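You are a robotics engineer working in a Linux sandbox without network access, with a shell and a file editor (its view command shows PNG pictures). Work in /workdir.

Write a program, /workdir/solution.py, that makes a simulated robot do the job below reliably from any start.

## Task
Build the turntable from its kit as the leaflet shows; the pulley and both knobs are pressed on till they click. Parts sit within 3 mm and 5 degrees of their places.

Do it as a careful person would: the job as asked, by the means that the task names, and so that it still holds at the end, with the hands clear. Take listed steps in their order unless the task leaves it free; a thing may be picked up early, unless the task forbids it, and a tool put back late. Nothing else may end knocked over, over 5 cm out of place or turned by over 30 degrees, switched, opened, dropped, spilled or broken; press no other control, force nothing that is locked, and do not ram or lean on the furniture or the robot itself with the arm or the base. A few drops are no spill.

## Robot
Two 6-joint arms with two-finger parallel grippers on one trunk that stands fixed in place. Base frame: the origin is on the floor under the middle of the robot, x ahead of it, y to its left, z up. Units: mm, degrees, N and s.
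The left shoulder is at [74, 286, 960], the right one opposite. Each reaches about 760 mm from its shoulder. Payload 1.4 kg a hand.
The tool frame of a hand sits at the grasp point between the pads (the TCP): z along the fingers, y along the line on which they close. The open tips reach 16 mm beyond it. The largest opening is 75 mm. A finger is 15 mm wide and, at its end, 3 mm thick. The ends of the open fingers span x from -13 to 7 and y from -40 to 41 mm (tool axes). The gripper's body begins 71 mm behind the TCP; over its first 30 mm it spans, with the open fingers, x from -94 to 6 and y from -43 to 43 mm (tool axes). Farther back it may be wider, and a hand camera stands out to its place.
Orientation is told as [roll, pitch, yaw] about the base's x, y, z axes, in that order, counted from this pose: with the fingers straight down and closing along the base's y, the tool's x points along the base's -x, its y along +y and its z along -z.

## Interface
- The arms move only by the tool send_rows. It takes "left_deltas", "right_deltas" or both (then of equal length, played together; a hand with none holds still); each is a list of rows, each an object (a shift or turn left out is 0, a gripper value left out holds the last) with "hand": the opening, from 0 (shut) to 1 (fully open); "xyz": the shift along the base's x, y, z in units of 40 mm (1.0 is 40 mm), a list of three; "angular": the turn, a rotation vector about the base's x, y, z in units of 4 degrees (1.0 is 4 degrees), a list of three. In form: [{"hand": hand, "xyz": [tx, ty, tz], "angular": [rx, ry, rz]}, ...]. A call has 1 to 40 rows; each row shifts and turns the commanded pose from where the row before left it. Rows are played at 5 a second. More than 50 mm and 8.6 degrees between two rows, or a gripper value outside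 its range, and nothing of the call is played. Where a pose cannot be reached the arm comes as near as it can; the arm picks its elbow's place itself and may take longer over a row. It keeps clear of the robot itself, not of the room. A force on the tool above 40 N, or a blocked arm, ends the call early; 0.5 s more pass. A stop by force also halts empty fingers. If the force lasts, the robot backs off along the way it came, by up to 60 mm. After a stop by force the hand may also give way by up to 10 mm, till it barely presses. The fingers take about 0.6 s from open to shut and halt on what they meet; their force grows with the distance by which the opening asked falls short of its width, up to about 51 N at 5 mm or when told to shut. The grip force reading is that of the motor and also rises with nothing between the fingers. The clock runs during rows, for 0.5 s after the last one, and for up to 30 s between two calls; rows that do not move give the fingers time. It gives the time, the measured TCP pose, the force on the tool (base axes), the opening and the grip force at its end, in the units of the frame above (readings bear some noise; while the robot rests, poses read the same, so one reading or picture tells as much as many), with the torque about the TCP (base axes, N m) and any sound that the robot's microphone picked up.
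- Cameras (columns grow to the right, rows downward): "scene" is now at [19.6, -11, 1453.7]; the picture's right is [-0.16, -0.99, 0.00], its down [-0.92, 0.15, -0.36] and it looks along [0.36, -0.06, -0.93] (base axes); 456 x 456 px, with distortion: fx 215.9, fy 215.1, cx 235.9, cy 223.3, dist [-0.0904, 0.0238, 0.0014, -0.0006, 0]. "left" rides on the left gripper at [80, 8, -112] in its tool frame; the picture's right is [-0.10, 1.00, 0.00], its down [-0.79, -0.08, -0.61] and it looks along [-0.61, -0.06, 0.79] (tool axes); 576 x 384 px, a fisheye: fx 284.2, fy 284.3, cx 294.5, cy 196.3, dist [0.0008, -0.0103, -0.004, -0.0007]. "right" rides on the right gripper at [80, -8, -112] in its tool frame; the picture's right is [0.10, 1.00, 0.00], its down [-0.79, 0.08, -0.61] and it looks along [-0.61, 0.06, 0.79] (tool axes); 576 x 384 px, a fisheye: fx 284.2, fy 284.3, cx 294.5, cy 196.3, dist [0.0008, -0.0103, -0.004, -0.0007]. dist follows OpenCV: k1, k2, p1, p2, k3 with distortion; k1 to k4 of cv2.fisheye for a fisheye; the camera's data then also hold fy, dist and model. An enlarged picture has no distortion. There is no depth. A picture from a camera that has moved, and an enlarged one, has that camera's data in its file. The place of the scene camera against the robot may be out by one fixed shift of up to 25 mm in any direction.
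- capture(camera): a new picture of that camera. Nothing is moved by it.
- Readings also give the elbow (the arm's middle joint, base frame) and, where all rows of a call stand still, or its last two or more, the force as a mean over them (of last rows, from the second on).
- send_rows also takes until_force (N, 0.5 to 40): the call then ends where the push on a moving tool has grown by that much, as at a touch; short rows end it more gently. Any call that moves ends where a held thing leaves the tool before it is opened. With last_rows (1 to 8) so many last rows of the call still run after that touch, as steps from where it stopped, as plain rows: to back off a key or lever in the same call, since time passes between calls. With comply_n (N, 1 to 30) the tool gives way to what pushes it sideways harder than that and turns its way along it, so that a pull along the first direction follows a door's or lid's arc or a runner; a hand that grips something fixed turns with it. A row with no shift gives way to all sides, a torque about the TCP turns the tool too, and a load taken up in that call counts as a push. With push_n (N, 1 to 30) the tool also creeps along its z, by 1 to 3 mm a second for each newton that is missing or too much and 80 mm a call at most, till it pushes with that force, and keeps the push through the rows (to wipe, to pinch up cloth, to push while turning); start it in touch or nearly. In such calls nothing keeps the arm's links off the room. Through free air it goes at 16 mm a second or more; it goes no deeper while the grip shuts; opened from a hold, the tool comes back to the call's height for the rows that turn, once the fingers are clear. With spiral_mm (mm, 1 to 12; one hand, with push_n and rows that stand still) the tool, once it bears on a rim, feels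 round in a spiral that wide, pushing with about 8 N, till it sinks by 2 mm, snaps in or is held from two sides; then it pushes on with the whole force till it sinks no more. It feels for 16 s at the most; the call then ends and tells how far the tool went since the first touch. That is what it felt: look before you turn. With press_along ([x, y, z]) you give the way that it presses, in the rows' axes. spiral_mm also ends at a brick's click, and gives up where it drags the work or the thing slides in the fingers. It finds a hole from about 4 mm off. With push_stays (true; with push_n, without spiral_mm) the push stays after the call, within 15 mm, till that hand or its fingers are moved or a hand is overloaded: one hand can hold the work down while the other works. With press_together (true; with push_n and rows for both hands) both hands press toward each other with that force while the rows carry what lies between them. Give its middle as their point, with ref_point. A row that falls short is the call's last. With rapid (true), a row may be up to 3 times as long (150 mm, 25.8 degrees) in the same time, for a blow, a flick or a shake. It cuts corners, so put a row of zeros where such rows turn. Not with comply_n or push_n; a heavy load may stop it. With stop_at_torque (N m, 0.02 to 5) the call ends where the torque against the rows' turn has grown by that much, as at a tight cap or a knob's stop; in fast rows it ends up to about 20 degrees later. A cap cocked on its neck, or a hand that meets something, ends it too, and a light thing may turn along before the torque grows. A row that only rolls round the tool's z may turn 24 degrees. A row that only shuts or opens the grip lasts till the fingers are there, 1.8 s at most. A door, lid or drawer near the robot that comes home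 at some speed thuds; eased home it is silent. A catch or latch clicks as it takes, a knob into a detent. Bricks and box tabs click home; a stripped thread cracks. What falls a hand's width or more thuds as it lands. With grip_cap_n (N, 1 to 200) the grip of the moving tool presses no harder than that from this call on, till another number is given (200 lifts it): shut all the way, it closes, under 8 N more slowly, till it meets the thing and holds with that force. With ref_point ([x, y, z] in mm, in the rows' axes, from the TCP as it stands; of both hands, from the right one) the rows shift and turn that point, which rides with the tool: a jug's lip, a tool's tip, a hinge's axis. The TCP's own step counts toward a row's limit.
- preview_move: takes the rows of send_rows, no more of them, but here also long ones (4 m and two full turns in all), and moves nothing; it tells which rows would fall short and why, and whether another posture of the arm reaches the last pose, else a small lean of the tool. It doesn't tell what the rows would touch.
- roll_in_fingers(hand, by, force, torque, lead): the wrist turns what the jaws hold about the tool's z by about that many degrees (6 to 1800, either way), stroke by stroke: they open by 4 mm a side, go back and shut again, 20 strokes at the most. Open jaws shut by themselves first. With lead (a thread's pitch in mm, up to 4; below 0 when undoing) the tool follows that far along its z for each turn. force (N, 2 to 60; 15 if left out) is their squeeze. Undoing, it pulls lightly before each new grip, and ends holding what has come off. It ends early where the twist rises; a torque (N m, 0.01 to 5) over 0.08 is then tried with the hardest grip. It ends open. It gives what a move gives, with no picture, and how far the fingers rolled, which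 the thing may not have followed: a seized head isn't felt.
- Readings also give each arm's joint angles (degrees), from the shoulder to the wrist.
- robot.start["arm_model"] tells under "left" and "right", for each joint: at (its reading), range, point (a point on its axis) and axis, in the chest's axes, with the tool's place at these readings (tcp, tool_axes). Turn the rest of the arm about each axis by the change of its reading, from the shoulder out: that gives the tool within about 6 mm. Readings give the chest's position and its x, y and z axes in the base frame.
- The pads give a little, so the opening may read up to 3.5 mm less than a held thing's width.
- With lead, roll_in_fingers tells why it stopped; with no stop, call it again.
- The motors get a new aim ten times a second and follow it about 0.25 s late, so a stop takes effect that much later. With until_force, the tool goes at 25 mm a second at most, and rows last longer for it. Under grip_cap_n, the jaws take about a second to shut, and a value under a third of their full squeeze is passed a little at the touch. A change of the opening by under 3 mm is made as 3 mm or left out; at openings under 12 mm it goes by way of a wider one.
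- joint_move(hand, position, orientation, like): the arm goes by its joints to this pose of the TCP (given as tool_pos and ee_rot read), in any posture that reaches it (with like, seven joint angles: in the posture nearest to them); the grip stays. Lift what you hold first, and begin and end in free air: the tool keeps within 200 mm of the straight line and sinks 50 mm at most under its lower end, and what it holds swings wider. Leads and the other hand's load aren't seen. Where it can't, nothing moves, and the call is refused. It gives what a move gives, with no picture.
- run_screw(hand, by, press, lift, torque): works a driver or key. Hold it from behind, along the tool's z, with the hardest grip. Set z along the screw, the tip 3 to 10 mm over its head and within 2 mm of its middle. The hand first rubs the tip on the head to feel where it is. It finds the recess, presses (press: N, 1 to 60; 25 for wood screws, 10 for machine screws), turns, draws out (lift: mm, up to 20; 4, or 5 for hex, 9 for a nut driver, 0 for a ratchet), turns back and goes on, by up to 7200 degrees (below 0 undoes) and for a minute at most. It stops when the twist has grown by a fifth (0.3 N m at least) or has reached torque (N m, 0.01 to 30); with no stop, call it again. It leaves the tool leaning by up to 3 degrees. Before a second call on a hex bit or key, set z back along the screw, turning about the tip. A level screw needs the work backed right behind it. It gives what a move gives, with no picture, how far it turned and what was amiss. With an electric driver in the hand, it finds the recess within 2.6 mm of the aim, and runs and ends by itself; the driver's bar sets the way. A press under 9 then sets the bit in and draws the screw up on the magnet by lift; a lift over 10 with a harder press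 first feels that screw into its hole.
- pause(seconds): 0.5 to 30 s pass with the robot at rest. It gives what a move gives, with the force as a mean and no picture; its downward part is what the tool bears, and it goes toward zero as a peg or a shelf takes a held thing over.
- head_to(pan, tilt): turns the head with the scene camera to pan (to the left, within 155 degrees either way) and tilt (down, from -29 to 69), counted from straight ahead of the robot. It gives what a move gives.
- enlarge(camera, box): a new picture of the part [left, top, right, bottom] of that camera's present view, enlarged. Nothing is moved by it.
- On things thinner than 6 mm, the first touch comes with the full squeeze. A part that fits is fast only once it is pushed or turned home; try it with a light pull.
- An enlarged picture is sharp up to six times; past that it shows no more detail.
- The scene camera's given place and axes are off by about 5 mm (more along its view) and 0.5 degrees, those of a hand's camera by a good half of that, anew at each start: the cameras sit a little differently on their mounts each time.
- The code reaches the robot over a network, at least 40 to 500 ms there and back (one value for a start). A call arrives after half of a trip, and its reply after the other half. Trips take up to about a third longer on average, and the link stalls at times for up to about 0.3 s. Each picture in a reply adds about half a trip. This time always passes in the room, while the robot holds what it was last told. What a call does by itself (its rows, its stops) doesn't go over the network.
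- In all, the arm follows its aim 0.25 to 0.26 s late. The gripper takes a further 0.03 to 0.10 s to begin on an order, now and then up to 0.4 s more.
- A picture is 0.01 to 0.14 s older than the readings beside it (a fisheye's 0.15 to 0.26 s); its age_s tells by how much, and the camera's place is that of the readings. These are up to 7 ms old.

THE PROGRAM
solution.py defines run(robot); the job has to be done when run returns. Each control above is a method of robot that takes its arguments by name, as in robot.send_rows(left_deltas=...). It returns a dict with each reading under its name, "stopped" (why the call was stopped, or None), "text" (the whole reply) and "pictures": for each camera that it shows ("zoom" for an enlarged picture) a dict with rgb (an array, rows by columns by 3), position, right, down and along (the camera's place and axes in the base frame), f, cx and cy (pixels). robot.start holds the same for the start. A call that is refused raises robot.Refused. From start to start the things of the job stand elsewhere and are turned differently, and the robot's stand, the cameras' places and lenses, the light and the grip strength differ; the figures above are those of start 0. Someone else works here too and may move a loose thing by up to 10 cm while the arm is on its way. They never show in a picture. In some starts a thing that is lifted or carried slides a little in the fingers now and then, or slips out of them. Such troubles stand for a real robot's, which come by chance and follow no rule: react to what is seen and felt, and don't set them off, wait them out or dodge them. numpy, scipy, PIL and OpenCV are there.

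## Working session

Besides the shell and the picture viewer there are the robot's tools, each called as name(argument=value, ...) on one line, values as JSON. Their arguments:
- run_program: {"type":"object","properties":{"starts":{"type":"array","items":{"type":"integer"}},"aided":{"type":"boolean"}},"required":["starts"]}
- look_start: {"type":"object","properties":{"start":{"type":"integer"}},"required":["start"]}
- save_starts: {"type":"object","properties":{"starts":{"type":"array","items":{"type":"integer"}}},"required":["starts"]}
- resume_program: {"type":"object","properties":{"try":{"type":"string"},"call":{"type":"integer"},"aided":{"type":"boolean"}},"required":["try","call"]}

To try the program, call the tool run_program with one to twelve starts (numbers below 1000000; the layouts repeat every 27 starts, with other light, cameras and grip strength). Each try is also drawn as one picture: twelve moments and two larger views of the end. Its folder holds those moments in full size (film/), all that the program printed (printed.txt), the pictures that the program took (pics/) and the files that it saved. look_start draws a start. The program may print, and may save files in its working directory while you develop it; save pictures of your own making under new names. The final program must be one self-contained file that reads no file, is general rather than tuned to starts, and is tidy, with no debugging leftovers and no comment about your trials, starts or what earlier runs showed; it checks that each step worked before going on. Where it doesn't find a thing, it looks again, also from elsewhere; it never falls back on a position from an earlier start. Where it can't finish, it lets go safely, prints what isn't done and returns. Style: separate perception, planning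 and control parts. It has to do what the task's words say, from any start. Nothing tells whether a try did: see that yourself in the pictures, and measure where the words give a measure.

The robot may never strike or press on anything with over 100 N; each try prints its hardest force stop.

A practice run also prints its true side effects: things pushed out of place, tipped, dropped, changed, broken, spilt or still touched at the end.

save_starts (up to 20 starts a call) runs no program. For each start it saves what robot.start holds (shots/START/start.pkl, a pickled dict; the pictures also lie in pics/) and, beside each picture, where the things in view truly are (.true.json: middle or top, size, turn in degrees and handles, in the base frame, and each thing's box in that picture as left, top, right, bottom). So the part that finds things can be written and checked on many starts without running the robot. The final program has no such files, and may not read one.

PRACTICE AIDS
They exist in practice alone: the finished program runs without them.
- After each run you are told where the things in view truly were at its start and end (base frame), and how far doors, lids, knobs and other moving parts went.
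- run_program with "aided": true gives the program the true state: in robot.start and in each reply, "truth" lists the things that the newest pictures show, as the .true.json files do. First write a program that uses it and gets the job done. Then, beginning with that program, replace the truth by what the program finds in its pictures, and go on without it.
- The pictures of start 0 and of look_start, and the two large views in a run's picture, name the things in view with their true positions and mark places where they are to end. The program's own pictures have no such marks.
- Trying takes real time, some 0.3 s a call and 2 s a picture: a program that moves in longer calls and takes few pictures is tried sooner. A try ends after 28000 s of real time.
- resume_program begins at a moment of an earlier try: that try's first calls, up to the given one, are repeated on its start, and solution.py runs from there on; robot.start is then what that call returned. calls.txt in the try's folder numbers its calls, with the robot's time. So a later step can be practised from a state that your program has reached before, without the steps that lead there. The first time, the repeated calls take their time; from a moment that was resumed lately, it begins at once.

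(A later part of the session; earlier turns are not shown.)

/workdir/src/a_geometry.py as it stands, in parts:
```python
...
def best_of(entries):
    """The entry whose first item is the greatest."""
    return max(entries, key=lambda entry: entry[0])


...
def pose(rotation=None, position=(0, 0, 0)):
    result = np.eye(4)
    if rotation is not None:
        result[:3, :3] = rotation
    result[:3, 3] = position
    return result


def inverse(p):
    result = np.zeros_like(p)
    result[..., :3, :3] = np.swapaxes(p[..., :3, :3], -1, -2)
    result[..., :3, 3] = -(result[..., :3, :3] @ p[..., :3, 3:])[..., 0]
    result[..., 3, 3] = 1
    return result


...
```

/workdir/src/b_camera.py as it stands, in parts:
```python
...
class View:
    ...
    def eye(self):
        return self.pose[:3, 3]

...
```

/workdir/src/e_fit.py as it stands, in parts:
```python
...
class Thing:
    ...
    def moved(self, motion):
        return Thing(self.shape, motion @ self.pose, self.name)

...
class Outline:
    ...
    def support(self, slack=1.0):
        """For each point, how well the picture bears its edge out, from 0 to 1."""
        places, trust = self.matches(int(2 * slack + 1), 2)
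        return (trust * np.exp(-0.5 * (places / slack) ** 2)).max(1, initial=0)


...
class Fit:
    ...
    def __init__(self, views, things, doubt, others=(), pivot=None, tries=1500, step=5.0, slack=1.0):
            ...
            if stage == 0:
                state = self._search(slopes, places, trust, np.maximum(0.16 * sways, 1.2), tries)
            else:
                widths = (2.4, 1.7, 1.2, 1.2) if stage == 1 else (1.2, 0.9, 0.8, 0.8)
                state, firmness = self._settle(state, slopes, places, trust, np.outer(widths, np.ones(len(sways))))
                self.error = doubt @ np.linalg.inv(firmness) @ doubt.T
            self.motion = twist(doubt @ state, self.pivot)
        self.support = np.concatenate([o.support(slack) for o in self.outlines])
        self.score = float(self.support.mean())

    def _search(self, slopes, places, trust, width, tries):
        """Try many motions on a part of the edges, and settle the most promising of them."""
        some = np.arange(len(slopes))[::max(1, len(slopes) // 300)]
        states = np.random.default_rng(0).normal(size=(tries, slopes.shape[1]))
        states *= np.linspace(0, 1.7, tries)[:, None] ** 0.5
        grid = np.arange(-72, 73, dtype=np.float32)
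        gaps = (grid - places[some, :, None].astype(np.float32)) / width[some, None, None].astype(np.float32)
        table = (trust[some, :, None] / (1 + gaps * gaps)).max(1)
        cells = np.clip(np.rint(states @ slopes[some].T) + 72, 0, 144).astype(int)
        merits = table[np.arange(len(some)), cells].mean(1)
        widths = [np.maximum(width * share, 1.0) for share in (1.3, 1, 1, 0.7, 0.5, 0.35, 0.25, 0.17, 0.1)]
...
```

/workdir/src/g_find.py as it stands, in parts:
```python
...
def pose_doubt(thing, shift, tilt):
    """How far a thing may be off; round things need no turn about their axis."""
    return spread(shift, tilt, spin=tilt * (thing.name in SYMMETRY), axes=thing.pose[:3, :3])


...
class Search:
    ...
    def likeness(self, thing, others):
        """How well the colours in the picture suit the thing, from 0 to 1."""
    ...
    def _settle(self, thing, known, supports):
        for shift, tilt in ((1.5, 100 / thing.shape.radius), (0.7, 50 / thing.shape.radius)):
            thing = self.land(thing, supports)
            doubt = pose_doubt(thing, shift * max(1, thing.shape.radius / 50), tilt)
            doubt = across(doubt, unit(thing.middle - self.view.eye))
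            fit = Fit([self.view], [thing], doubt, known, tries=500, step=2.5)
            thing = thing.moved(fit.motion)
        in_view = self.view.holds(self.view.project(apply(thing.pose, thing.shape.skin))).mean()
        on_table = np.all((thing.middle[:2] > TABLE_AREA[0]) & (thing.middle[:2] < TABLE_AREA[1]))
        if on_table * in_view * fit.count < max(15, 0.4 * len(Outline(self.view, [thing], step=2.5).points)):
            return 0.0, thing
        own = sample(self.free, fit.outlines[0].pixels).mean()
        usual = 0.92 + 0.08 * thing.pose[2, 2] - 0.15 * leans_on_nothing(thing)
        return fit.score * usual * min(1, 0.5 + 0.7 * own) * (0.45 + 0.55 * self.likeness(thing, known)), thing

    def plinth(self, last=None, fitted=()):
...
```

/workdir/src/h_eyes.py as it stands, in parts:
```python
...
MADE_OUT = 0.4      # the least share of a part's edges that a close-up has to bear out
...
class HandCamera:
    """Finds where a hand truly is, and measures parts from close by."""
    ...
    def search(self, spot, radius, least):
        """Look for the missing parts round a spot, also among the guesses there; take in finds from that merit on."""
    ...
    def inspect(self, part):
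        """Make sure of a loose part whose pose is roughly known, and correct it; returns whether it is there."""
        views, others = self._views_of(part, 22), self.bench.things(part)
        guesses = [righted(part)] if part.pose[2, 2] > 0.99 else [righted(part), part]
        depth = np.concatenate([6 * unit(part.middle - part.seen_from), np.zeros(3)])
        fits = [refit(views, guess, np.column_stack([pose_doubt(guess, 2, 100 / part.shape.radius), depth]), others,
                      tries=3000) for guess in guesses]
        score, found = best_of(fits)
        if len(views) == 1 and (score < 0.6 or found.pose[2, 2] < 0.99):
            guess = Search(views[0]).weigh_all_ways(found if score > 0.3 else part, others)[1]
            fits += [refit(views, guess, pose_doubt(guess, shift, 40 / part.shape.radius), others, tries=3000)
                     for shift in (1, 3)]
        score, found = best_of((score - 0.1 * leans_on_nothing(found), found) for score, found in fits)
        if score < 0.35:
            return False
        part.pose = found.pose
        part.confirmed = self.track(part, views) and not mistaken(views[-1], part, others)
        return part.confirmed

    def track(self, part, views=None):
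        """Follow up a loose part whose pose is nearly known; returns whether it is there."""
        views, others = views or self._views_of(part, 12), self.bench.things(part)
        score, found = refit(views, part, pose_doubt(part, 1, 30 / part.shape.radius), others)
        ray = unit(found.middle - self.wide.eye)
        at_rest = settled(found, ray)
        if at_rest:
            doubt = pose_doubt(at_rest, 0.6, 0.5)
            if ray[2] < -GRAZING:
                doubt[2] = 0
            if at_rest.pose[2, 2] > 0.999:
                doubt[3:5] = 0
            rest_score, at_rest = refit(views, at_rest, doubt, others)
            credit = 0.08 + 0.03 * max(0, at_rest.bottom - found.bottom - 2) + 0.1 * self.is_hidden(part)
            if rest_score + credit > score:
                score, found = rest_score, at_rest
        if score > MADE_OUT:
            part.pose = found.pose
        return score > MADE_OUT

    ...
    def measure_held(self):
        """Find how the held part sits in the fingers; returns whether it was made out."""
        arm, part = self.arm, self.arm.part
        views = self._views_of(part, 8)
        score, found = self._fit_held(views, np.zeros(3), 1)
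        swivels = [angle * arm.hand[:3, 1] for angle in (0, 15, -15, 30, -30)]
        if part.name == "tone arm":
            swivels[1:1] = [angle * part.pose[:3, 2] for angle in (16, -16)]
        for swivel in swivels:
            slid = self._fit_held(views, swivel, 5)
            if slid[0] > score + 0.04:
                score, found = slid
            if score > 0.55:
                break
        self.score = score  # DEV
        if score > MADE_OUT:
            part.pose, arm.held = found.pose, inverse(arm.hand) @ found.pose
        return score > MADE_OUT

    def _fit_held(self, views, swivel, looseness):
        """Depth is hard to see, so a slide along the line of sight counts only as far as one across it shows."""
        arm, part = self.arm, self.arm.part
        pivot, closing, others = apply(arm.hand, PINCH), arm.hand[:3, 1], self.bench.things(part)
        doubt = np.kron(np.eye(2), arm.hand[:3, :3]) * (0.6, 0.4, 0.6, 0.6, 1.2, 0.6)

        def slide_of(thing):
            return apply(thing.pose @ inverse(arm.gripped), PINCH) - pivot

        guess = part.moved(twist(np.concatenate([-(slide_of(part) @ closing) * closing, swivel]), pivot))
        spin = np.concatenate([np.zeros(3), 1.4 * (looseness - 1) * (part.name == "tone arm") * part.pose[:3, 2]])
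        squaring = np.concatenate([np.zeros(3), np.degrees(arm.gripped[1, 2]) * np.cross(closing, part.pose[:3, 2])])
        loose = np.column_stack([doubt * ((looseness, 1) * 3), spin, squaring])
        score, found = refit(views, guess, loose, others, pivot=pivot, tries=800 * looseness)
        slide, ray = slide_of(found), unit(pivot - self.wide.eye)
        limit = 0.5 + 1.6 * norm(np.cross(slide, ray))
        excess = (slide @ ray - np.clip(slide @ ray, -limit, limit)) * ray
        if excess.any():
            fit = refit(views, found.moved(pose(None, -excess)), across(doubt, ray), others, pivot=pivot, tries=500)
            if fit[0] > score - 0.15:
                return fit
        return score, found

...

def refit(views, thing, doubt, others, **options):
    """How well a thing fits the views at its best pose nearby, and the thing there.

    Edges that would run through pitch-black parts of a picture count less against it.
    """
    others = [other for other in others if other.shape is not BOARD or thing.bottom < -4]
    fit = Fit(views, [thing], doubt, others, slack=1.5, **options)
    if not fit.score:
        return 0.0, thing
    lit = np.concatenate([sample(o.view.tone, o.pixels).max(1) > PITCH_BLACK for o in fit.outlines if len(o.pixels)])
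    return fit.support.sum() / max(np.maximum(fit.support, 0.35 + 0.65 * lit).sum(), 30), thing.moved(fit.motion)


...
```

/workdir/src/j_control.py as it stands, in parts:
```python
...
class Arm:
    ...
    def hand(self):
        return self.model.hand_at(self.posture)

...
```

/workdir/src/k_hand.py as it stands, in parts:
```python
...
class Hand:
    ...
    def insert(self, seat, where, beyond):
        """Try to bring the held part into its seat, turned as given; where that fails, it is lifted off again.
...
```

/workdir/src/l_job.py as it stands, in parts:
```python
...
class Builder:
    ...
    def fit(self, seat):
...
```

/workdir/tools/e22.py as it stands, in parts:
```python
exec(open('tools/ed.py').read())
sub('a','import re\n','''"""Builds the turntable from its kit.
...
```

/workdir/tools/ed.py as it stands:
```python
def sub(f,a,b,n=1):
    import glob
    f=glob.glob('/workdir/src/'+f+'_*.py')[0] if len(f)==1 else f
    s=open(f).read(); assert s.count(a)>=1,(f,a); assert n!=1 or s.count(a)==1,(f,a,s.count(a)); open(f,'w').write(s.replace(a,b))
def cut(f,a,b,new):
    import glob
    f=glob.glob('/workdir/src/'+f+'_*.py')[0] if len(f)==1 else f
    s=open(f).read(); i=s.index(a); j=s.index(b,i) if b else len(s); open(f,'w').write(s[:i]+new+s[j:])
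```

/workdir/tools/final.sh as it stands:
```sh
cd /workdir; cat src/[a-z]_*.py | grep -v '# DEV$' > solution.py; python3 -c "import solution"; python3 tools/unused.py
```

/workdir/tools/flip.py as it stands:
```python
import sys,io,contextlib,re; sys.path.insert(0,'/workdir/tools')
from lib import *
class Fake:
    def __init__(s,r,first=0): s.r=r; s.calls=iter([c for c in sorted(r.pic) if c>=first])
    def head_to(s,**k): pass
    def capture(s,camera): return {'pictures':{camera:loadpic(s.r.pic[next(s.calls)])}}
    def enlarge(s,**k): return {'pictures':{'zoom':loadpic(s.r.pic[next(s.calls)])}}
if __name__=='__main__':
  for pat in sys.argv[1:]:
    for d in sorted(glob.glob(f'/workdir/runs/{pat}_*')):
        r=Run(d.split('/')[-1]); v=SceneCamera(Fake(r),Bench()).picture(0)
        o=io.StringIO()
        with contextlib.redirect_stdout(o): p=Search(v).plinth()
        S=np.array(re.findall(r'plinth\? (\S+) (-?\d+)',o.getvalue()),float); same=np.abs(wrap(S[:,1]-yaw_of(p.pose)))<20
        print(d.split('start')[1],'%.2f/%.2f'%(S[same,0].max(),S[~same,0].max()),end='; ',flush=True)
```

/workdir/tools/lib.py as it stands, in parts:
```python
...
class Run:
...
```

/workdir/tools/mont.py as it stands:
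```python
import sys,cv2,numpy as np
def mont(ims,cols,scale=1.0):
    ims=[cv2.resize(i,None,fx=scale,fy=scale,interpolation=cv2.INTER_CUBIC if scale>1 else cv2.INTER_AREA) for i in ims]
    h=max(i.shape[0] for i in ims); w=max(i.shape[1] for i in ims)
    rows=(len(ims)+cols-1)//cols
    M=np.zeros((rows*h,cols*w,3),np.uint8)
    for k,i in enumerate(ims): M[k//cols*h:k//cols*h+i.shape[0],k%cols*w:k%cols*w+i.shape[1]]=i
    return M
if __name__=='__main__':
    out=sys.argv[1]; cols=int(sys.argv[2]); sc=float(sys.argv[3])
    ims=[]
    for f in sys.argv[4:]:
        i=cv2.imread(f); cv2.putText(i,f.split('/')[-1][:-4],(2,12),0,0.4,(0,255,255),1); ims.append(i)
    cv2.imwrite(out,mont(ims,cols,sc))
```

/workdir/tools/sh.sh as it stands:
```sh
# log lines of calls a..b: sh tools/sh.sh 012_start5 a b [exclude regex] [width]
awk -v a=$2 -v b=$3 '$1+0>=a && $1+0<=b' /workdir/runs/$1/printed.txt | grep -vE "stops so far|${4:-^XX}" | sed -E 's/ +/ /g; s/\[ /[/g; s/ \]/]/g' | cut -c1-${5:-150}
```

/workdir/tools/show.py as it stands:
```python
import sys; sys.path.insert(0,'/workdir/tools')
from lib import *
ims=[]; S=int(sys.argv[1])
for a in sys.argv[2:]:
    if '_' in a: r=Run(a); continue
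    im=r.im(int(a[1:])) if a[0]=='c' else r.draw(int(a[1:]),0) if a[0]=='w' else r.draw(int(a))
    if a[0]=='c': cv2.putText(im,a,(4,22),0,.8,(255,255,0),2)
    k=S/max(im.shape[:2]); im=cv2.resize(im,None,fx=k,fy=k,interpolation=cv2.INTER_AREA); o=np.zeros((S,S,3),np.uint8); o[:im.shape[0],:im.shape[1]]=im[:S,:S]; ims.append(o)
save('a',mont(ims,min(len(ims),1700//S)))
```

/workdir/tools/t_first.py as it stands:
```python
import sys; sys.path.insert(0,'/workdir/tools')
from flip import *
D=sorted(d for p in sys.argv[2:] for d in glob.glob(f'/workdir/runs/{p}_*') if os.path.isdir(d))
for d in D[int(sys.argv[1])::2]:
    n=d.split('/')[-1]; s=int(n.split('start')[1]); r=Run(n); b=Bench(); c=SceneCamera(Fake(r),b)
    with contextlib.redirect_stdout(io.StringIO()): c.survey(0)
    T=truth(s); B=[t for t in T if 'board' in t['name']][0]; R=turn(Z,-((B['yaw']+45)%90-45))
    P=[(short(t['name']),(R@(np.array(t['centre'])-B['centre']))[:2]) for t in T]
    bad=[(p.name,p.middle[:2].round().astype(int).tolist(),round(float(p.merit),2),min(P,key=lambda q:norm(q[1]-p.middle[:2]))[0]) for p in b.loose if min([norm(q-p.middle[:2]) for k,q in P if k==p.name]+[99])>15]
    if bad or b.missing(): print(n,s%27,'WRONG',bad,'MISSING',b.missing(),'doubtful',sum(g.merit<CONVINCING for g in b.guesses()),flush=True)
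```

```bash
cd /workdir && python tools/show.py 420 026_start95 125 129 c130 c136 150 170 c153 180; sh tools/sh.sh 026_start95 154 260 'mount|plinth|loc|kinds|inspect|track' 100 | head -24
```

```text
 169 260 survey True 11s [48.1 -6.9 0.] t0.0 99.7 mat [163 295 8] t0 0.92; platter [-66 374 7] t0 0.
 169 260 leg spindle right [40.3 -0. 27.4] ax[-70. 0.] lean 33 cost 8.6 b 0 0.2s
 173 285 leg spindle right [40.3 -0. 27.4] ax[-70. 0.] lean 34 cost 8.6 b 0 0.2s
 180 293 grip 5.9 54.3 [39.5 0.1 26.4] ax[-70. -0.1]
 183 295 held #209 0.69,0.73,0.71/320 [39.3 0.3 27.2] ax[-69.8 -0.2] at [-139.6 -71.7 41.9] t104.1
 183 295 next [65.8 -39.4 30.8] t0.0 lean 70 True 0.0s
 189 309 held #216 0.60,0.62,0.54/349 [39.4 0.3 27.4] ax[-69.6 -0.2] at [66.1 -40.9 62.4] t0.5
 190 309 seat #219 0.77/283 [65.8 -39.2 30.8] [0. 0.2]
 193 312 held #222 0.56,0.53,0.50/333 [39.4 0.3 27.1] ax[-69.6 0.1] at [65.3 -39.8 53.6] t0.4
 196 314 held #227 0.58,0.59,0.58/328 [39.5 0.3 27.1] ax[-69.6 -0.1] at [65.8 -39.7 54.] t0.2
 196 314 lined [0. -0.5 -0.5] [-0.1 -0.1 0.] 4
 199 317 held #232 0.61,0.60,0.55/332 [39.6 0.3 27.] ax[-69.6 -0.1] at [67. -38.9 51.3] t0.7
 199 317 lower to 15.7 at [1.1 0.3 20.5] [0.1 -0.7 -0.2] F [-3.1 -1.6 3.] 
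 202 319 held #237 0.60,0.58,0.57/333 [39.6 0.3 26.7] ax[-69.7 0.] at [66.6 -38.8 51.4] t1.0
 202 319 lower to 15.0 at [2. 0.6 20.6] [0.1 -1. -0.3] F [-2.7 -0.9 4.1] 
 205 321 held #242 0.60,0.59,0.57/332 [39.6 0.3 26.7] ax[-69.7 0.1] at [66.6 -38.8 51.3] t1.2
 205 321 lower to 15.1 at [2.7 1. 20.5] [0.2 -1.2 -0.2] F [-0.6 0.4 1.8] 
 208 325 held #247 0.62,0.62,0.62/301 [39.6 0.3 26.6] ax[-69.7 0.2] at [64.6 -39.4 47.] t0.5
 208 325 lower to 15.0 at [1.5 0.8 16.2] [-0.2 -0.4 0.] F [-0.1 0.1 0.5] 
 209 328 lower to 9.3 at [-0.8 -1.1 9.8] [-0.2 -0.2 0.] F [-0.3 -0.3 -0.3] 
 210 330 lower to 2.4 at [-0.9 -0.6 2.4] [-0.2 -0.1 0.] F [-1. -0.1 0.4] 
 211 331 lower to -4.5 at [0.8 -0.7 -0.9] [-0.2 -0.5 -0.2] F [-3.5 -1.4 3.3] 
 213 331 held #252 0.71,0.74,0.73/114 [39.5 0.4 26.8] ax[-69.8 0.1] at [66.7 -39.1 30.7] t0.6
 218 337 check spindle True #257 0.72/236 [1.1 0.5 0.] 0.4
```

View /workdir/v/a.png

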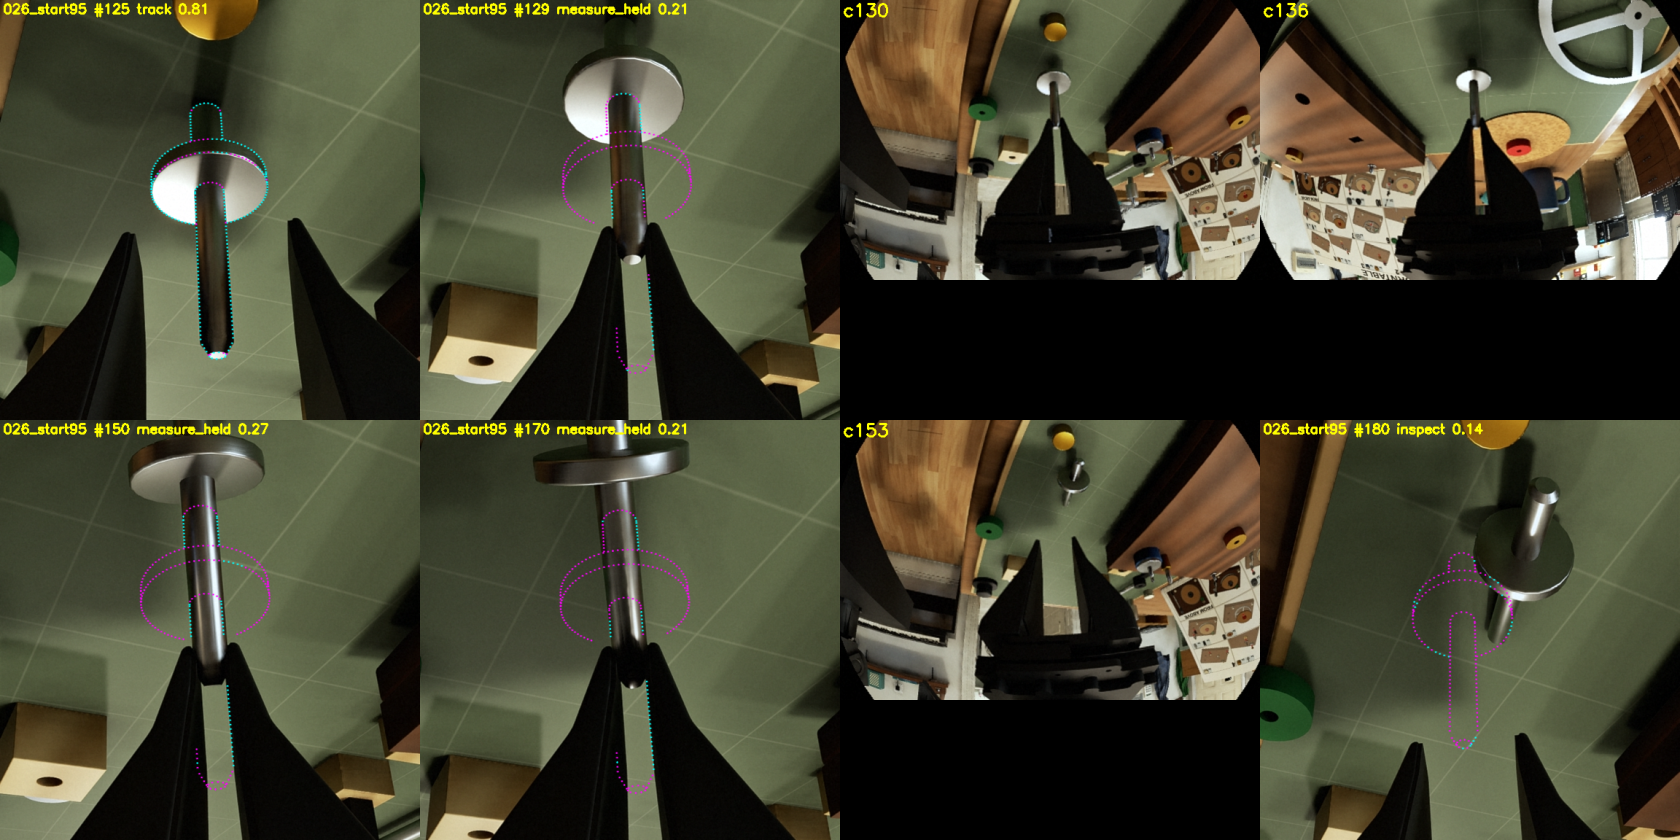

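```bash
cd /workdir && cat > /tmp/e.py <<'EOF'
exec(open('tools/ed.py').read())
sub('e','''        self.score = float(self.support.mean())

''','''        self.score = float(self.support.mean())

    @property
    def ceiling(self):
        """The highest score to believe: edges that are borne out in one direction only may be any straight line."""
        if not self.score:
            return 0.0
        normals = np.vstack([o.normals for o in self.outlines])
        shares = np.linalg.solve(normals.T @ normals + np.eye(2), normals.T @ (normals * self.support[:, None]))
        return 2 * np.linalg.eigvals(shares).real.min()

''')
sub('g','''        return fit.score * usual * min(1, 0.5 + 0.7 * own) * (0.45 + 0.55 * self.likeness(thing, known)), thing
''','''        score = min(fit.score, fit.ceiling)
        return score * usual * min(1, 0.5 + 0.7 * own) * (0.45 + 0.55 * self.likeness(thing, known)), thing
''')
sub('h','''def refit(views, thing, doubt, others, **options):
    """How well a thing fits the views at its best pose nearby, and the thing there.

    Edges that would run through pitch-black parts of a picture count less against it.
''','''def refit(views, thing, doubt, others, wary=False, **options):
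    """How well a thing fits the views at its best pose nearby, and the thing there; be wary if it may be absent.

    Edges that would run through pitch-black parts of a picture count less against it.
''')
sub('h','''    return fit.support.sum() / max(np.maximum(fit.support, 0.35 + 0.65 * lit).sum(), 30), thing.moved(fit.motion)
''','''    score = fit.support.sum() / max(np.maximum(fit.support, 0.35 + 0.65 * lit).sum(), 30)
    return min(score, fit.ceiling) if wary else score, thing.moved(fit.motion)
''')
sub('h','''others,
                      tries=3000) for guess in guesses]''','''others,
                      wary=True, tries=3000) for guess in guesses]''')
sub('h',"40 / part.shape.radius), others, tries=3000)","40 / part.shape.radius), others, wary=True, tries=3000)")
sub('h',"30 / part.shape.radius), others)\n","30 / part.shape.radius), others, wary=True)\n")
sub('h',"refit(views, at_rest, doubt, others)","refit(views, at_rest, doubt, others, wary=True)")
sub('h','''        score, found = self._fit_held(views, np.zeros(3), 1)
        swivels = [angle * arm.hand[:3, 1] for angle in (0, 15, -15, 30, -30)]
        if part.name == "tone arm":
            swivels[1:1] = [angle * part.pose[:3, 2] for angle in (16, -16)]
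        for swivel in swivels:
            slid = self._fit_held(views, swivel, 5)
''','''        score, found = self._fit_held(views, 0, np.zeros(3), 1)
        swivels = [angle * arm.hand[:3, 1] for angle in (0, 15, -15, 30, -30)]
        if part.name == "tone arm":
            swivels[1:1] = [angle * part.pose[:3, 2] for angle in (16, -16)]
        for sag, swivel in [*product([0], swivels), *product((8, 14, 20), swivels[:1])]:
            slid = self._fit_held(views, sag, swivel, 5)
''')
sub('h',"def _fit_held(self, views, swivel, looseness):","def _fit_held(self, views, sag, swivel, looseness):")
sub('h',"[-(slide_of(part) @ closing) * closing, swivel]","[-(slide_of(part) @ closing) * closing - sag * Z, swivel]")
EOF
python /tmp/e.py; sh tools/final.sh; ls tools; grep -h "held #" runs/02[0-6]_*/printed.txt | awk '{split($5,a,"/"); n=split(a[1],s,","); m=0; for(i=1;i<=n;i++) if(s[i]>m) m=s[i]; c[int(m*20)/20]++} END{for(k in c) print k,c[k]}' | sort -n | tr '\n' ';'
```

```text
long 1456 121
2602 lines
cal.py
cal_parts.py
cal_plinth.py
depth.py
det.py
detall.sh
dev.sh
e20.py
e20b.py
e21.py
e22.py
ed.py
errs.py
ev.sh
exp.sh
final.sh
flip.py
insp.py
kinds.py
lib.py
mont.py
plans.py
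prep.py
rep.sh
replay.py
rim.py
scene.py
sh.sh
show.py
slips.py
t_first.py
t_iso.py
t_make.py
t_miss.py
unused.py
why.py
0 1;0.15 2;0.2 5;0.25 9;0.3 8;0.35 19;0.4 61;0.45 97;0.5 126;0.55 331;0.6 719;0.65 978;0.7 1148;0.75 888;0.8 673;0.85 444;0.9 266;0.95 27;
```

```bash
cd /workdir && cat > tools/t_sag.py <<'EOF'
import sys,re,types; sys.path.insert(0,'/workdir/tools')
from lib import *
D=sorted(d for p in sys.argv[2:] for d in glob.glob(f'/workdir/runs/{p}_*') if os.path.isdir(d)); N=0
for d in D[int(sys.argv[1])::2]:
    r=Run(d.split('/')[-1])
    for l in open(d+'/printed.txt'):
        m=re.search(r'held #(\d+) ([\d.,]+)',l)
        if not m: continue
        S=[float(x) for x in m[2].split(',')]
        if max(S)>0.55: continue
        f,V,T,O=r.fit(int(m[1])); held=inverse(f['hand'])@T[0].pose; N+=1
        c=HandCamera.__new__(HandCamera); c.arm=types.SimpleNamespace(part=T[0],hand=f['hand'],gripped=held); c.bench=types.SimpleNamespace(things=lambda p:O)
        a=max(c._fit_held(V,0,np.zeros(3),k)[0] for k in (1,5)); B=[c._fit_held(V,s,np.zeros(3),5) for s in (8,14,20)]; b,t=best_of(B)
        if b>max(a,max(S))+0.0: print(d.split('/')[-1],m[1],T[0].name,'%.2f %.2f -> %.2f'%(max(S),a,b),(t.pose-T[0].pose)[:3,3].round(1),flush=True)
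print(N)
EOF
export OMP_NUM_THREADS=1; (python tools/t_sag.py 0 020 021 023 024 025 026 > /tmp/f0.txt &  python tools/t_sag.py 1 020 021 023 024 025 026 > /tmp/f1.txt; wait); cat /tmp/f0.txt /tmp/f1.txt | wc -l; sort -k7 -n -r /tmp/f0.txt /tmp/f1.txt | head -30
```

```text
0Traceback (most recent call last):
  File "/workdir/tools/t_sag.py", line 13, in <module>
    a=max(c._fit_held(V,0,np.zeros(3),k)[0] for k in (1,5)); B=[c._fit_held(V,s,np.zeros(3),5) for s in (8,14,20)]; b,t=best_of(B)
  File "/workdir/tools/t_sag.py", line 13, in <genexpr>
    a=max(c._fit_held(V,0,np.zeros(3),k)[0] for k in (1,5)); B=[c._fit_held(V,s,np.zeros(3),5) for s in (8,14,20)]; b,t=best_of(B)
          ~~~~~~~~~~~^^^^^^^^^^^^^^^^^^^
  File "/workdir/src/h_eyes.py", line 246, in _fit_held
    slide, ray = slide_of(found), unit(pivot - self.wide.eye)
                                               ^^^^^^^^^
AttributeError: 'HandCamera' object has no attribute 'wide'
Traceback (most recent call last):
  File "/workdir/tools/t_sag.py", line 13, in <module>
    a=max(c._fit_held(V,0,np.zeros(3),k)[0] for k in (1,5)); B=[c._fit_held(V,s,np.zeros(3),5) for s in (8,14,20)]; b,t=best_of(B)
  File "/workdir/tools/t_sag.py", line 13, in <genexpr>
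    a=max(c._fit_held(V,0,np.zeros(3),k)[0] for k in (1,5)); B=[c._fit_held(V,s,np.zeros(3),5) for s in (8,14,20)]; b,t=best_of(B)
          ~~~~~~~~~~~^^^^^^^^^^^^^^^^^^^
  File "/workdir/src/h_eyes.py", line 246, in _fit_held
    slide, ray = slide_of(found), unit(pivot - self.wide.eye)
                                               ^^^^^^^^^
AttributeError: 'HandCamera' object has no attribute 'wide'
```

```bash
cd /workdir && sed -i 's/c=HandCamera.__new__(HandCamera);/c=HandCamera.__new__(HandCamera); c.wide=V[0];/' tools/t_sag.py
export OMP_NUM_THREADS=1; (python tools/t_sag.py 0 020 021 023 024 025 026 > /tmp/f0.txt &  python tools/t_sag.py 1 020 021 023 024 025 026 > /tmp/f1.txt; wait); cat /tmp/f0.txt /tmp/f1.txt | wc -l; sort -k7 -n -r /tmp/f0.txt /tmp/f1.txt | head -30
```

```text
34
026_start95 129 spindle 0.24 0.25 -> 0.77 [ -0.5  -0.  -23.9]
026_start95 138 spindle 0.25 0.24 -> 0.76 [ -0.5  -0.  -23.9]
021_start56 642 knob 0.52 0.61 -> 0.73 [ -5.   -5.7 -13.8]
026_start108 596 weight 0.45 0.72 -> 0.72 [-0.2 -0.1  0.2]
020_start54 593 weight 0.55 0.71 -> 0.71 [-0.1  0.   0.4]
024_start88 1059 ring 0.41 0.66 -> 0.67 [ 0.4  0.2 -0.5]
020_start53 150 motor 0.55 0.65 -> 0.65 [ 0.6 -0.6 -0.4]
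021_start64 357 knob 0.51 0.53 -> 0.59 [  2.5   2.  -15.6]
021_start67 439 spindle 0.55 0.55 -> 0.57 [  0.2  -1.4 -20.6]
023_start73 960 pillar 0.53 0.56 -> 0.56 [-0.  0. -0.]
026_start95 160 spindle 0.32 0.30 -> 0.32 [ -1.6   1.2 -23. ]
023_start73 866 pillar 0.21 0.17 -> 0.30 [ -3.1  -6.4 -14.4]
023_start73 887 pillar 0.16 0.16 -> 0.29 [ -9.  -12.4 -16.4]
023_start73 856 pillar 0.24 0.20 -> 0.29 [ -9.4 -10.2 -15.8]
023_start73 877 pillar 0.16 0.16 -> 0.27 [ -1.   -3.4 -20.5]
193
181
026_start122 746 tone arm 0.54 0.66 -> 0.66 [ 0.2  0.7 -0.5]
026_start122 742 tone arm 0.53 0.66 -> 0.66 [ 0.4  1.4 -0.7]
026_start119 1091 tone arm 0.50 0.63 -> 0.65 [ 0.2  1.2 -1.9]
026_start102 716 tone arm 0.53 0.65 -> 0.68 [ 0.1  1.4 -2.5]
024_start94 935 tone arm 0.50 0.65 -> 0.65 [-0.1  0.5 -0.2]
024_start94 917 tone arm 0.51 0.62 -> 0.63 [-0.2  1.2 -0.7]
024_start89 593 tone arm 0.50 0.64 -> 0.65 [-0.7  0.7 -0.5]
024_start89 583 tone arm 0.55 0.65 -> 0.65 [ 0.  -0.3  0.1]
023_start73 1048 tone arm 0.55 0.68 -> 0.68 [-0.2  0.5 -1. ]
021_start66 1270 tone arm 0.54 0.64 -> 0.64 [-0.2  0.7 -0.5]
021_start65 734 tone arm 0.55 0.66 -> 0.67 [-0.   1.3 -1.4]
021_start62 688 tone arm 0.49 0.63 -> 0.64 [-0.7  2.  -0.6]
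021_start62 683 tone arm 0.52 0.66 -> 0.67 [-0.6  0.8 -0.2]
```

```bash
cd /workdir && cat > /tmp/e.py <<'EOF'
exec(open('tools/ed.py').read())
sub('h','''            slid = self._fit_held(views, sag, swivel, 5)
            if slid[0] > score + 0.04:
                score, found = slid
            if score > 0.55:
                break
''','''            slid = self._fit_held(views, 0, swivel, 5)
            if slid[0] > score + 0.04:
                score, found = slid
            if score > 0.55:
                break
        if score <= MADE_OUT:
            score, found = best_of(self._fit_held(views, sag, np.zeros(3), 5) for sag in (8, 14, 20))
            score -= 0.2
''')
sub('h',"for sag, swivel in [*product([0], swivels), *product((8, 14, 20), swivels[:1])]:","for swivel in swivels:")
sub('h','''            fits += [refit(views, guess, pose_doubt(guess, shift, 40 / part.shape.radius), others, wary=True, tries=3000)
                     for shift in (1, 3)]''','''            fits += [refit(views, guess, pose_doubt(guess, shift, 40 / part.shape.radius), others, wary=True,
                           tries=3000) for shift in (1, 3)]''')
EOF
python /tmp/e.py; sh tools/final.sh
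export OMP_NUM_THREADS=1; (python tools/t_first.py 0 020 021 023 024 025 026 > /tmp/f0.txt 2>&1 &  python tools/t_first.py 1 020 021 023 024 025 026 > /tmp/f1.txt 2>&1; wait); cat /tmp/f0.txt /tmp/f1.txt | wc -l; sort /tmp/f0.txt /tmp/f1.txt | cut -c1-130 | head -30
```

```text
2605 lines
21
020_start53 26 WRONG [('pulley', [137, -101], 0.68, 'pillar')] MISSING [] doubtful 1
020_start54 0 WRONG [] MISSING ['knob'] doubtful 1
020_start80 26 WRONG [('pulley', [137, -101], 0.65, 'pillar')] MISSING [] doubtful 2
021_start65 11 WRONG [] MISSING ['bearing'] doubtful 2
021_start66 12 WRONG [('pulley', [65, -170], 0.72, 'rest')] MISSING [] doubtful 1
023_start72 18 WRONG [('pulley', [128, -91], 0.65, 'board')] MISSING [] doubtful 2
023_start75 21 WRONG [('pulley', [177, -309], 0.63, 'tone arm')] MISSING [] doubtful 1
023_start76 22 WRONG [('spindle', [150, -94], 0.49, 'pillar')] MISSING [] doubtful 1
023_start81 0 WRONG [] MISSING ['knob'] doubtful 3
024_start92 11 WRONG [] MISSING ['bearing'] doubtful 1
024_start93 12 WRONG [('pulley', [65, -170], 0.7, 'rest')] MISSING [] doubtful 0
024_start94 13 WRONG [] MISSING ['bearing'] doubtful 1
025_start99 18 WRONG [('pulley', [128, -91], 0.6, 'board')] MISSING [] doubtful 1
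026_start102 21 WRONG [('pulley', [177, -309], 0.66, 'tone arm')] MISSING [] doubtful 1
026_start103 22 WRONG [('spindle', [150, -94], 0.51, 'pillar')] MISSING [] doubtful 3
026_start107 26 WRONG [('pulley', [137, -101], 0.63, 'pillar')] MISSING [] doubtful 3
026_start108 0 WRONG [] MISSING ['knob'] doubtful 0
026_start119 11 WRONG [] MISSING ['bearing'] doubtful 2
026_start120 12 WRONG [('pulley', [65, -170], 0.67, 'rest')] MISSING [] doubtful 0
026_start121 13 WRONG [] MISSING ['bearing'] doubtful 1
026_start126 18 WRONG [('pulley', [128, -91], 0.65, 'board')] MISSING [] doubtful 1
```

```bash
cd /workdir && sh tools/sh.sh 026_start104 535 690 'mount|plinth|survey|loc|kinds|inspect' 135 | head -64
```

```text
 537 757 track True #624 0.65,0.64/804 [95.3 -240.1 -0.3] t0.0 free [95.4 -240.1 -0.3] t0.2
 538 760 grip 21.3 56.5 [9.8 0. 17.7] ax[-50.1 -0.2]
 541 763 held #628 0.74,0.74/595 [9.9 -0.2 17.4] ax[-50. -0.] at [93.7 -240.5 22.7] t0.2
 541 763 next [87.4 93.7 74.] t0.0 lean 50 True 0.0s
 546 772 held #634 0.74,0.73,0.75,0.73/602 [10.1 -0.2 17.] ax[-50.1 0.7] at [86.6 92.6 108.1] t0.8
 547 772 seat #638 0.70/353 [87.8 94.5 74.] [0.4 0.8]
 550 776 held #641 0.73,0.72,0.73,0.72/602 [10.1 -0.2 17.] ax[-50.2 0.6] at [87. 95.7 100.] t0.2
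 553 778 held #647 0.73,0.73,0.73,0.73/601 [10.1 -0.2 17.] ax[-50.1 0.8] at [86.8 95.7 99.6] t0.3
 556 781 held #653 0.73,0.73,0.74,0.73/600 [10.1 -0.2 17.] ax[-50.1 0.8] at [86.9 94.8 97.7] t0.2
 556 781 lined [-1. 0.3 -0.8] [0. 0.2 -0.1] 6
 559 785 held #659 0.73,0.73,0.73,0.73/597 [10.1 -0.2 17.] ax[-50. 0.6] at [87.8 94.2 91.3] t0.4
 559 785 lower to 16.5 at [-0. -0.3 17.3] [0.3 0.3 0.3] F [-0.1 0. -0.4] 
 560 788 lower to 10.0 at [-0.3 0.8 10.4] [0.1 0.3 0.3] F [-0.2 -0.3 -0.4] 
 561 790 lower to 2.8 at [2.7 1.1 8.5] [0.5 -0.6 0.2] F [-1.7 -1.6 3.] 
 563 790 held #665 0.69,0.69,0.70,0.69/615 [10.2 -0.2 16.7] ax[-51.2 0.7] at [91.2 96.6 83.] t0.6
 564 795 press 4 F [0.8 2.6 4.] over [7.7 4.6 9.6] at [2.3 -0.2 -0.] 
 566 795 held #671 0.43,0.47,0.50,0.28,0.42,0.43,0.24,0.14/336 [9.9 -0.1 16.4] ax[-53.5 0.3] at [89.9 95.6 78.3] t1.6
 568 801 RETRY tone arm
 568 801 next [87.4 93.7 74.] t0.0 lean 53 True 0.0s
 571 803 held #681 0.61,0.61/620 [10. 0.2 16.4] ax[-53.7 0.1] at [86.6 91. 103.8] t0.5
 572 803 seat #683 0.70/349 [87.5 94.3 74.] [0.1 0.6]
 575 807 held #686 0.61,0.58/516 [10.1 -0.1 16.3] ax[-53.8 0.2] at [89.4 93.9 99.1] t0.2
 578 810 held #690 0.58,0.58/519 [10.2 0.3 16.3] ax[-54.4 -0.2] at [88. 95.7 98.1] t0.6
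 581 812 held #694 0.57,0.59/516 [10.3 0.3 16.2] ax[-54.6 -0.2] at [86.8 96.4 95.7] t0.4
 584 815 held #698 0.60,0.59/523 [10.2 0.4 16.4] ax[-54.6 -0.2] at [88.6 96.7 99.8] t0.3
 584 815 lined [0.2 1.4 1.3] [0.2 -0.1 -0.6] 8
 587 818 held #702 0.59,0.59/525 [10.1 0.3 16.6] ax[-54.6 -0.2] at [89. 95.4 92.4] t0.1
 587 818 lower to 16.5 at [0.6 0.2 18.4] [-0.1 -0. -0.] F [-0.7 0.1 -0.3] 
 590 821 held #706 0.60,0.60/521 [9.9 0.2 16.9] ax[-54.6 -0.1] at [87.9 94.7 87.4] t0.2
 590 821 lower to 12.9 at [0.2 -0.4 13.4] [-0.2 -0. -0.3] F [1.2 0.2 0.4] 
 591 824 lower to 7.4 at [0.2 0.4 9.7] [0.2 -0.1 0.3] F [-0.3 -1.6 0.5] 
 592 826 lower to 1.5 at [2.5 2.6 8.6] [0.7 -0.9 0.3] F [-0.4 0.3 2.7] 
 594 826 held #710 0.59,0.60/524 [10.1 0.1 16.7] ax[-56.2 0.] at [90.1 97.6 83.8] t0.5
 595 831 press 4 F [0.4 0.3 4.2] over [6.6 5.5 11.2] at [0.3 0.6 0.] 
 597 831 held #714 0.30,0.49,0.34,0.39,0.65,0.65/701 [10. 0.1 16.5] ax[-61.3 0.6] at [88.6 97.8 79.3] t5.1
 599 837 RETRY tone arm
 599 837 next False False 10.3s
 604 856 held #724 0.68,0.79/812 [10.8 0.4 15.2] ax[-60.7 0.6] at [93.9 -242.6 20.3] t10.9
 604 856 next False False 0.1s
 607 860 held #728 0.78,0.78/813 [10.7 0.4 15.4] ax[-60.7 0.6] at [92.5 -241.8 17.3] t10.7
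 610 863 held #732 0.79,0.79/813 [10.7 0.4 15.5] ax[-60.7 0.6] at [94.3 -241.8 12.1] t10.5
 613 866 held #736 0.72,0.72/813 [10.7 0.4 15.5] ax[-60.7 0.6] at [93.9 -241.5 7.5] t10.4
 613 866 lower to -1.5 at [0.2 0.7 0.1] [0.2 -0.3 0.1] F [0.1 0.1 0.8] 
 618 873 SETBACK the tone arm isn't where it was set down
 632 885 leg tone arm right [9.6 -0. 17.5] ax[-50. 0.] lean 50 cost 6.2 b 0 0.0s
 636 904 track True #745 0.74,0.74/804 [93.3 -242.3 0.] t0.0 free [93.4 -242.1 -0.1] t0.3
 636 904 leg tone arm right [9.6 -0. 17.5] ax[-50. 0.] lean 50 cost 5.7 b 0 0.0s
 639 908 track True #749 0.68,0.68/798 [93.2 -242.8 -0.2] t0.0 free [93.3 -242.7 -0.2] t0.3
 642 911 track True #753 0.65,0.64/807 [93.4 -242.4 -0.4] t0.0 free [93.5 -242.3 -0.3] t0.3
 645 914 track True #757 0.65,0.64/811 [93.4 -242.3 -0.3] t0.0 free [93.5 -242.2 -0.3] t0.3
 646 917 grip 21.3 57.4 [9.8 0. 17.3] ax[-49.9 -0.2]
 649 919 held #761 0.76,0.76/589 [9.5 -0. 17.3] ax[-49.7 -0.] at [92.2 -242.4 21.4] t0.0
 649 919 next [87.2 93.4 74.] t0.0 lean 50 True 0.0s
 654 928 held #767 0.75,0.75,0.75/589 [10. -0.2 16.5] ax[-49.9 0.4] at [85.9 91.5 109.1] t0.5
 655 928 seat #770 0.71/352 [87.2 94.1 74.] [0. 0.8]
 658 932 held #773 0.72,0.72/589 [10. -0.2 16.4] ax[-49.9 0.5] at [86.5 94.8 98.2] t0.1
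 661 935 held #777 0.72,0.72/589 [10. -0.2 16.5] ax[-49.9 0.5] at [87.1 94.6 97.9] t0.2
 661 935 lined [-0.2 0.5 -0.6] [0.2 -0. -0.2] 4
 664 938 held #781 0.74,0.74/588 [10. -0.2 16.5] ax[-49.9 0.4] at [87.2 94.1 90.] t0.1
 664 938 lower to 16.5 at [-0.1 0. 16.] [-0.1 0.1 0.1] F [-1.5 -1.1 -1.] 
 665 942 lower to 9.2 at [0.3 -0.3 10.] [-0. -0.1 0.1] F [0. 1.1 0.1] 
 666 944 lower to 2.3 at [0. -0.8 2.7] [-0. -0.1 0.1] F [-0.7 0.3 0.1] 
 667 945 lower to -4.5 at [1. 0.8 -0.1] [0.2 -0.3 0.1] F [-2.1 -1.3 5.] 
 669 945 held #785 0.63,0.63/531 [10. -0.3 16.5] ax[-49.8 0.7] at [88.6 94.4 75.] t0.8
```

```bash
cd /workdir && grep -h RETRY runs/02[01346]_*/printed.txt | awk '{print $4,$5}' | sort | uniq -c; grep -c "RETRY tone" runs/02[01346]_*/printed.txt | grep -v ":0" | tr '\n' ' '; python tools/show.py 560 026_start104 c562 c565 c668; sed -n 1,127p src/d_kit.py
```

```text
      1 bearing 
      2 motor 
      2 pillar 
      1 pulley 
      5 rest 
      1 ring 
      4 spindle 
      6 tone arm
      1 tone knob
      3 volume knob
runs/024_start83/printed.txt:1 runs/024_start85/printed.txt:1 runs/026_start104/printed.txt:2 runs/026_start119/printed.txt:2 runs/026_start126/printed.txt:1 

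# ============================================================================
# The kit. The world frame lies in the middle of the kit board's top, with x
# away from the robot. A part's frame lies at its foot, with z along its axis.
# ============================================================================

BOARD_HALF = np.array([190.0, 440.0])
TABLE_Z = -9.0
DECK_SIZE = (300, 230)
DECK_Z = 40.0       # the top of the plinth
SOCKET_Z = 22.0     # the floor of its holes

CENTRE_HOLE, MOTOR_HOLE, PILLAR_HOLE, REST_HOLE = (-35, -12), (-110, 85), (108, 62), (108, -20)
TONE_SHAFT, VOLUME_SHAFT, IDLER_POST = (-128, -92), (72, -92), (-107, 60)
PILLAR_HOLDER, REST_HOLDER, SPINDLE_HOLDER = (15, -200), (15, -270), (-130, -270)
TAIL_PIN = (0, 31)


def pin(width, low, high, chamfer, tip, at=(0, 0)):
    return [rod(width, low, high - chamfer, "steel", at=at, rims=BOTTOM),
            rod(width, high - chamfer, high, "steel", top=tip, at=at, rims=TOP)]


def peg(width, high, material):
    return [rod(width - 3, 0, 1.5, material, top=width, rims=BOTTOM), rod(width, 1.5, high, material)]


def sleeve(width, high, socket, material):
    return rod(width, 0, high, material, holes=[bore(socket, 0, high - 1, rims=BOTTOM)])


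def make_board():
    x, y = BOARD_HALF - 6
    corners = [(-x, -y, 0), (x, -y, 0), (x, y, 0), (-x, y, 0)]
    grid = [((-x, k, 0), (x, k, 0)) for k in range(-400, 401, 50)]
    grid += [((k, -y, 0), (k, y, 0)) for k in range(-150, 151, 50)]
    return Shape([block(2 * BOARD_HALF, TABLE_Z, -1, "pine", rims=TOP)],
                 [(corners[k - 1], corners[k]) for k in range(4)], grid)


def make_plinth():
    holes = [bore(width, SOCKET_Z, DECK_Z, at, TOP)
             for width, at in ((23, CENTRE_HOLE), (33, MOTOR_HOLE), (17, PILLAR_HOLE))]
    holes.append(block((17, 11.2), SOCKET_Z, DECK_Z, None, REST_HOLE, rims=TOP))
    solids = [block(DECK_SIZE, 10, DECK_Z, "wood", holes=holes, rims=TOP)]
    for at in (TONE_SHAFT, VOLUME_SHAFT):
        solids += [rod(14, DECK_Z, 41.7, "steel", at=at), *pin(5.9, 41.7, 52, 2.1, 3.6, at)]
    return Shape(solids + [rod(11.9, DECK_Z, 58, "brass", at=IDLER_POST), *pin(6, 58, 76.2, 3, 3, IDLER_POST)])


BOARD = make_board()
PLINTH = make_plinth()
HOLDERS = Shape([
    block((36, 36), 0, 18, "pine", PILLAR_HOLDER, [bore(17.8, 0, 18, PILLAR_HOLDER, TOP)]),
    block((30, 36), 0, 18, "pine", REST_HOLDER, [block((11.8, 17.8), 0, 18, None, REST_HOLDER, rims=TOP)]),
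    block((36, 36), 0, 24, "pine", SPINDLE_HOLDER, [bore(9.6, 0, 24, SPINDLE_HOLDER, TOP)])])

SHAPES = {
    "bearing": Shape([*peg(22, 18, "brass"), rod(32, 18, 30, "brass", holes=[bore(8.5, 18, 30, rims=TOP)])]),
    "motor": Shape([*peg(32, 30, "blue"), rod(28.7, 30, 33.6, "steel"), *pin(5, 33.6, 46, 1.5, 3.2)]),
    "spindle": Shape([rod(7.9, 0, 21.2, "steel"), rod(27.9, 21.2, 25, "steel"), *pin(6.9, 25, 68, 3.4, 3.5)]),
    "pulley": Shape([sleeve(16, 13.8, 5.7, "brass"), rod(15.4, 13.8, 17, "brass", rims=TOP)]),
    "knob": Shape([sleeve(24, 11.8, 6.7, "cream"), rod(24, 11.8, 16, "cream", rims=NEITHER, fillet=1.5)]),
    "idler": Shape([rod(32, 0, 11, "green", holes=[bore(6.8, 0, 11)])]),
    "platter": Shape([rod(170, 0, 14, "steel", holes=[bore(151.4, 0, 14)]),
                      rod(30, 0, 14, "steel", holes=[bore(7.8, 0, 14)]),
                      *[block((66, 12), 0, 13.4, "steel", (44, 0), frame=pose(turn(Z, 90 * k))) for k in range(4)]]),
    "mat": Shape([rod(164, 0, 3, "cork", holes=[bore(8, 0, 3, rims=BOTTOM)]),
                  rod(38, 3, 15, "red", holes=[bore(8, 3, 15, rims=TOP)])]),
    "rest": Shape([block((16, 10), 0, 18, "black"), block((22, 14), 18, 56, "black"),
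                   *[block((5, 14), 56, 68, "black", (x, 0), rims=TOP) for x in (-8.5, 8.5)]]),
    "pillar": Shape([*peg(16, 18, "steel"), rod(28, 18, 52, "steel"), *pin(8, 52, 74, 3, 4.1)]),
    "tone arm": Shape([rod(24, 0, 18, "black", holes=[bore(8.7, 0, 18)]),
                       rod(9, -130, -11.5, "steel", frame=pose(turn(X, -90), (0, 0, 8.8))),
                       block((16, 30), 0, 6.5, "black", (0, 26)), *pin(6, 6.5, 24.3, 3, 3, TAIL_PIN),
                       block((17.5, 38), 10.5, 14.5, "black", (0, -149)),
                       block((13.5, 22), 0, 10.5, "red", (0, -153)),
                       block((15.5, 5), 12.5, 14.5, "black", (16.5, -154))]),
    "weight": Shape([rod(48, 0, 8, "black", holes=[bore(8, 0, 8, rims=BOTTOM)]),
                     rod(29.8, 8, 26.2, "black", rims=BOTTOM, fillet=2.4)]),
    "ring": Shape([rod(26, 0, 14, "grey", holes=[bore(6.8, 0, 14)])]),
}

SYMMETRY = {"platter": 90, "rest": 180, "tone arm": 360}        # the other parts are round
TWO_SIDED = ("idler", "ring", "platter")
LOOK_ALIKE = ("bearing", "motor", "pulley", "knob", "idler", "weight", "ring")
LYING_TILT = {"bearing": 73, "spindle": 104, "weight": 117}     # the other parts lie level

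# A seat: where on its host a part goes, the heights of the part's foot when it is home and when it first
# touches, whether it clicks, and a neighbour that it only just gets past.
Seat = namedtuple("Seat", "label kind host at home entry clicks passes", defaults=[False, None])
BUILD_ORDER = [
    Seat("bearing", "bearing", "plinth", CENTRE_HOLE, 22, 40),
    Seat("motor", "motor", "plinth", MOTOR_HOLE, 22, 40),
    Seat("spindle", "spindle", "bearing", (0, 0), 30.8, 52),
    Seat("pulley", "pulley", "motor", (0, 0), 55.8, 68, True),
    Seat("tone knob", "knob", "plinth", TONE_SHAFT, 41.7, 52, True),
    Seat("volume knob", "knob", "plinth", VOLUME_SHAFT, 41.7, 52, True),
    Seat("idler", "idler", "plinth", IDLER_POST, 58, 76),
    Seat("platter", "platter", "spindle", (0, 0), 56, 99, passes="idler"),
    Seat("mat", "mat", "spindle", (0, 0), 70, 99),
    Seat("rest", "rest", "plinth", REST_HOLE, 22, 40),
    Seat("pillar", "pillar", "plinth", PILLAR_HOLE, 22, 40),
    Seat("tone arm", "tone arm", "pillar", (0, 0), 74, 96),
    Seat("weight", "weight", "spindle", (0, 0), 85, 99),
    Seat("ring", "ring", "tone arm", TAIL_PIN, 80.5, 98.3),
]

LEAFLET_LEAN = pose(turn(Y, 25))
LEAFLET = Shape([block((4, 424), 0, 300, "paper", (2, 0), frame=LEAFLET_LEAN)])

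# Brightness, red less green, and green less blue, in logarithms against the board's green.
COLOURS = {
    "black": ((-2.4, -0.5), (0.02, 0.18), (-0.32, -0.1)),
    "blue": ((-2.0, 0.2), (-0.6, -0.03), (-0.8, -0.32)),
    "brass": ((-1.6, 0.9), (0.08, 0.8), (0.42, 1.2)),
    "cork": ((-0.5, 0.7), (0.18, 0.42), (0.08, 0.33)),
    "cream": ((0.05, 1.2), (0.03, 0.17), (-0.26, -0.02)),
    "green": ((-1.8, 0.6), (-0.7, -0.22), (0.05, 0.45)),
    "grey": ((-1.8, 1.0), (0.02, 0.14), (-0.32, -0.12)),
    "red": ((-2.0, 0.6), (0.5, 1.8), (-0.35, 0.1)),
    "steel": ((-1.0, 1.2), (0.0, 0.14), (-0.33, -0.12)),
    "wood": ((-0.6, 0.5), (0.2, 0.45), (-0.14, 0.1)),
    "gleaming brass": ((0.45, 1.4), (0.03, 0.25), (-0.05, 0.6)),
}
MIRRORING = ("steel", "grey", "brass")
```

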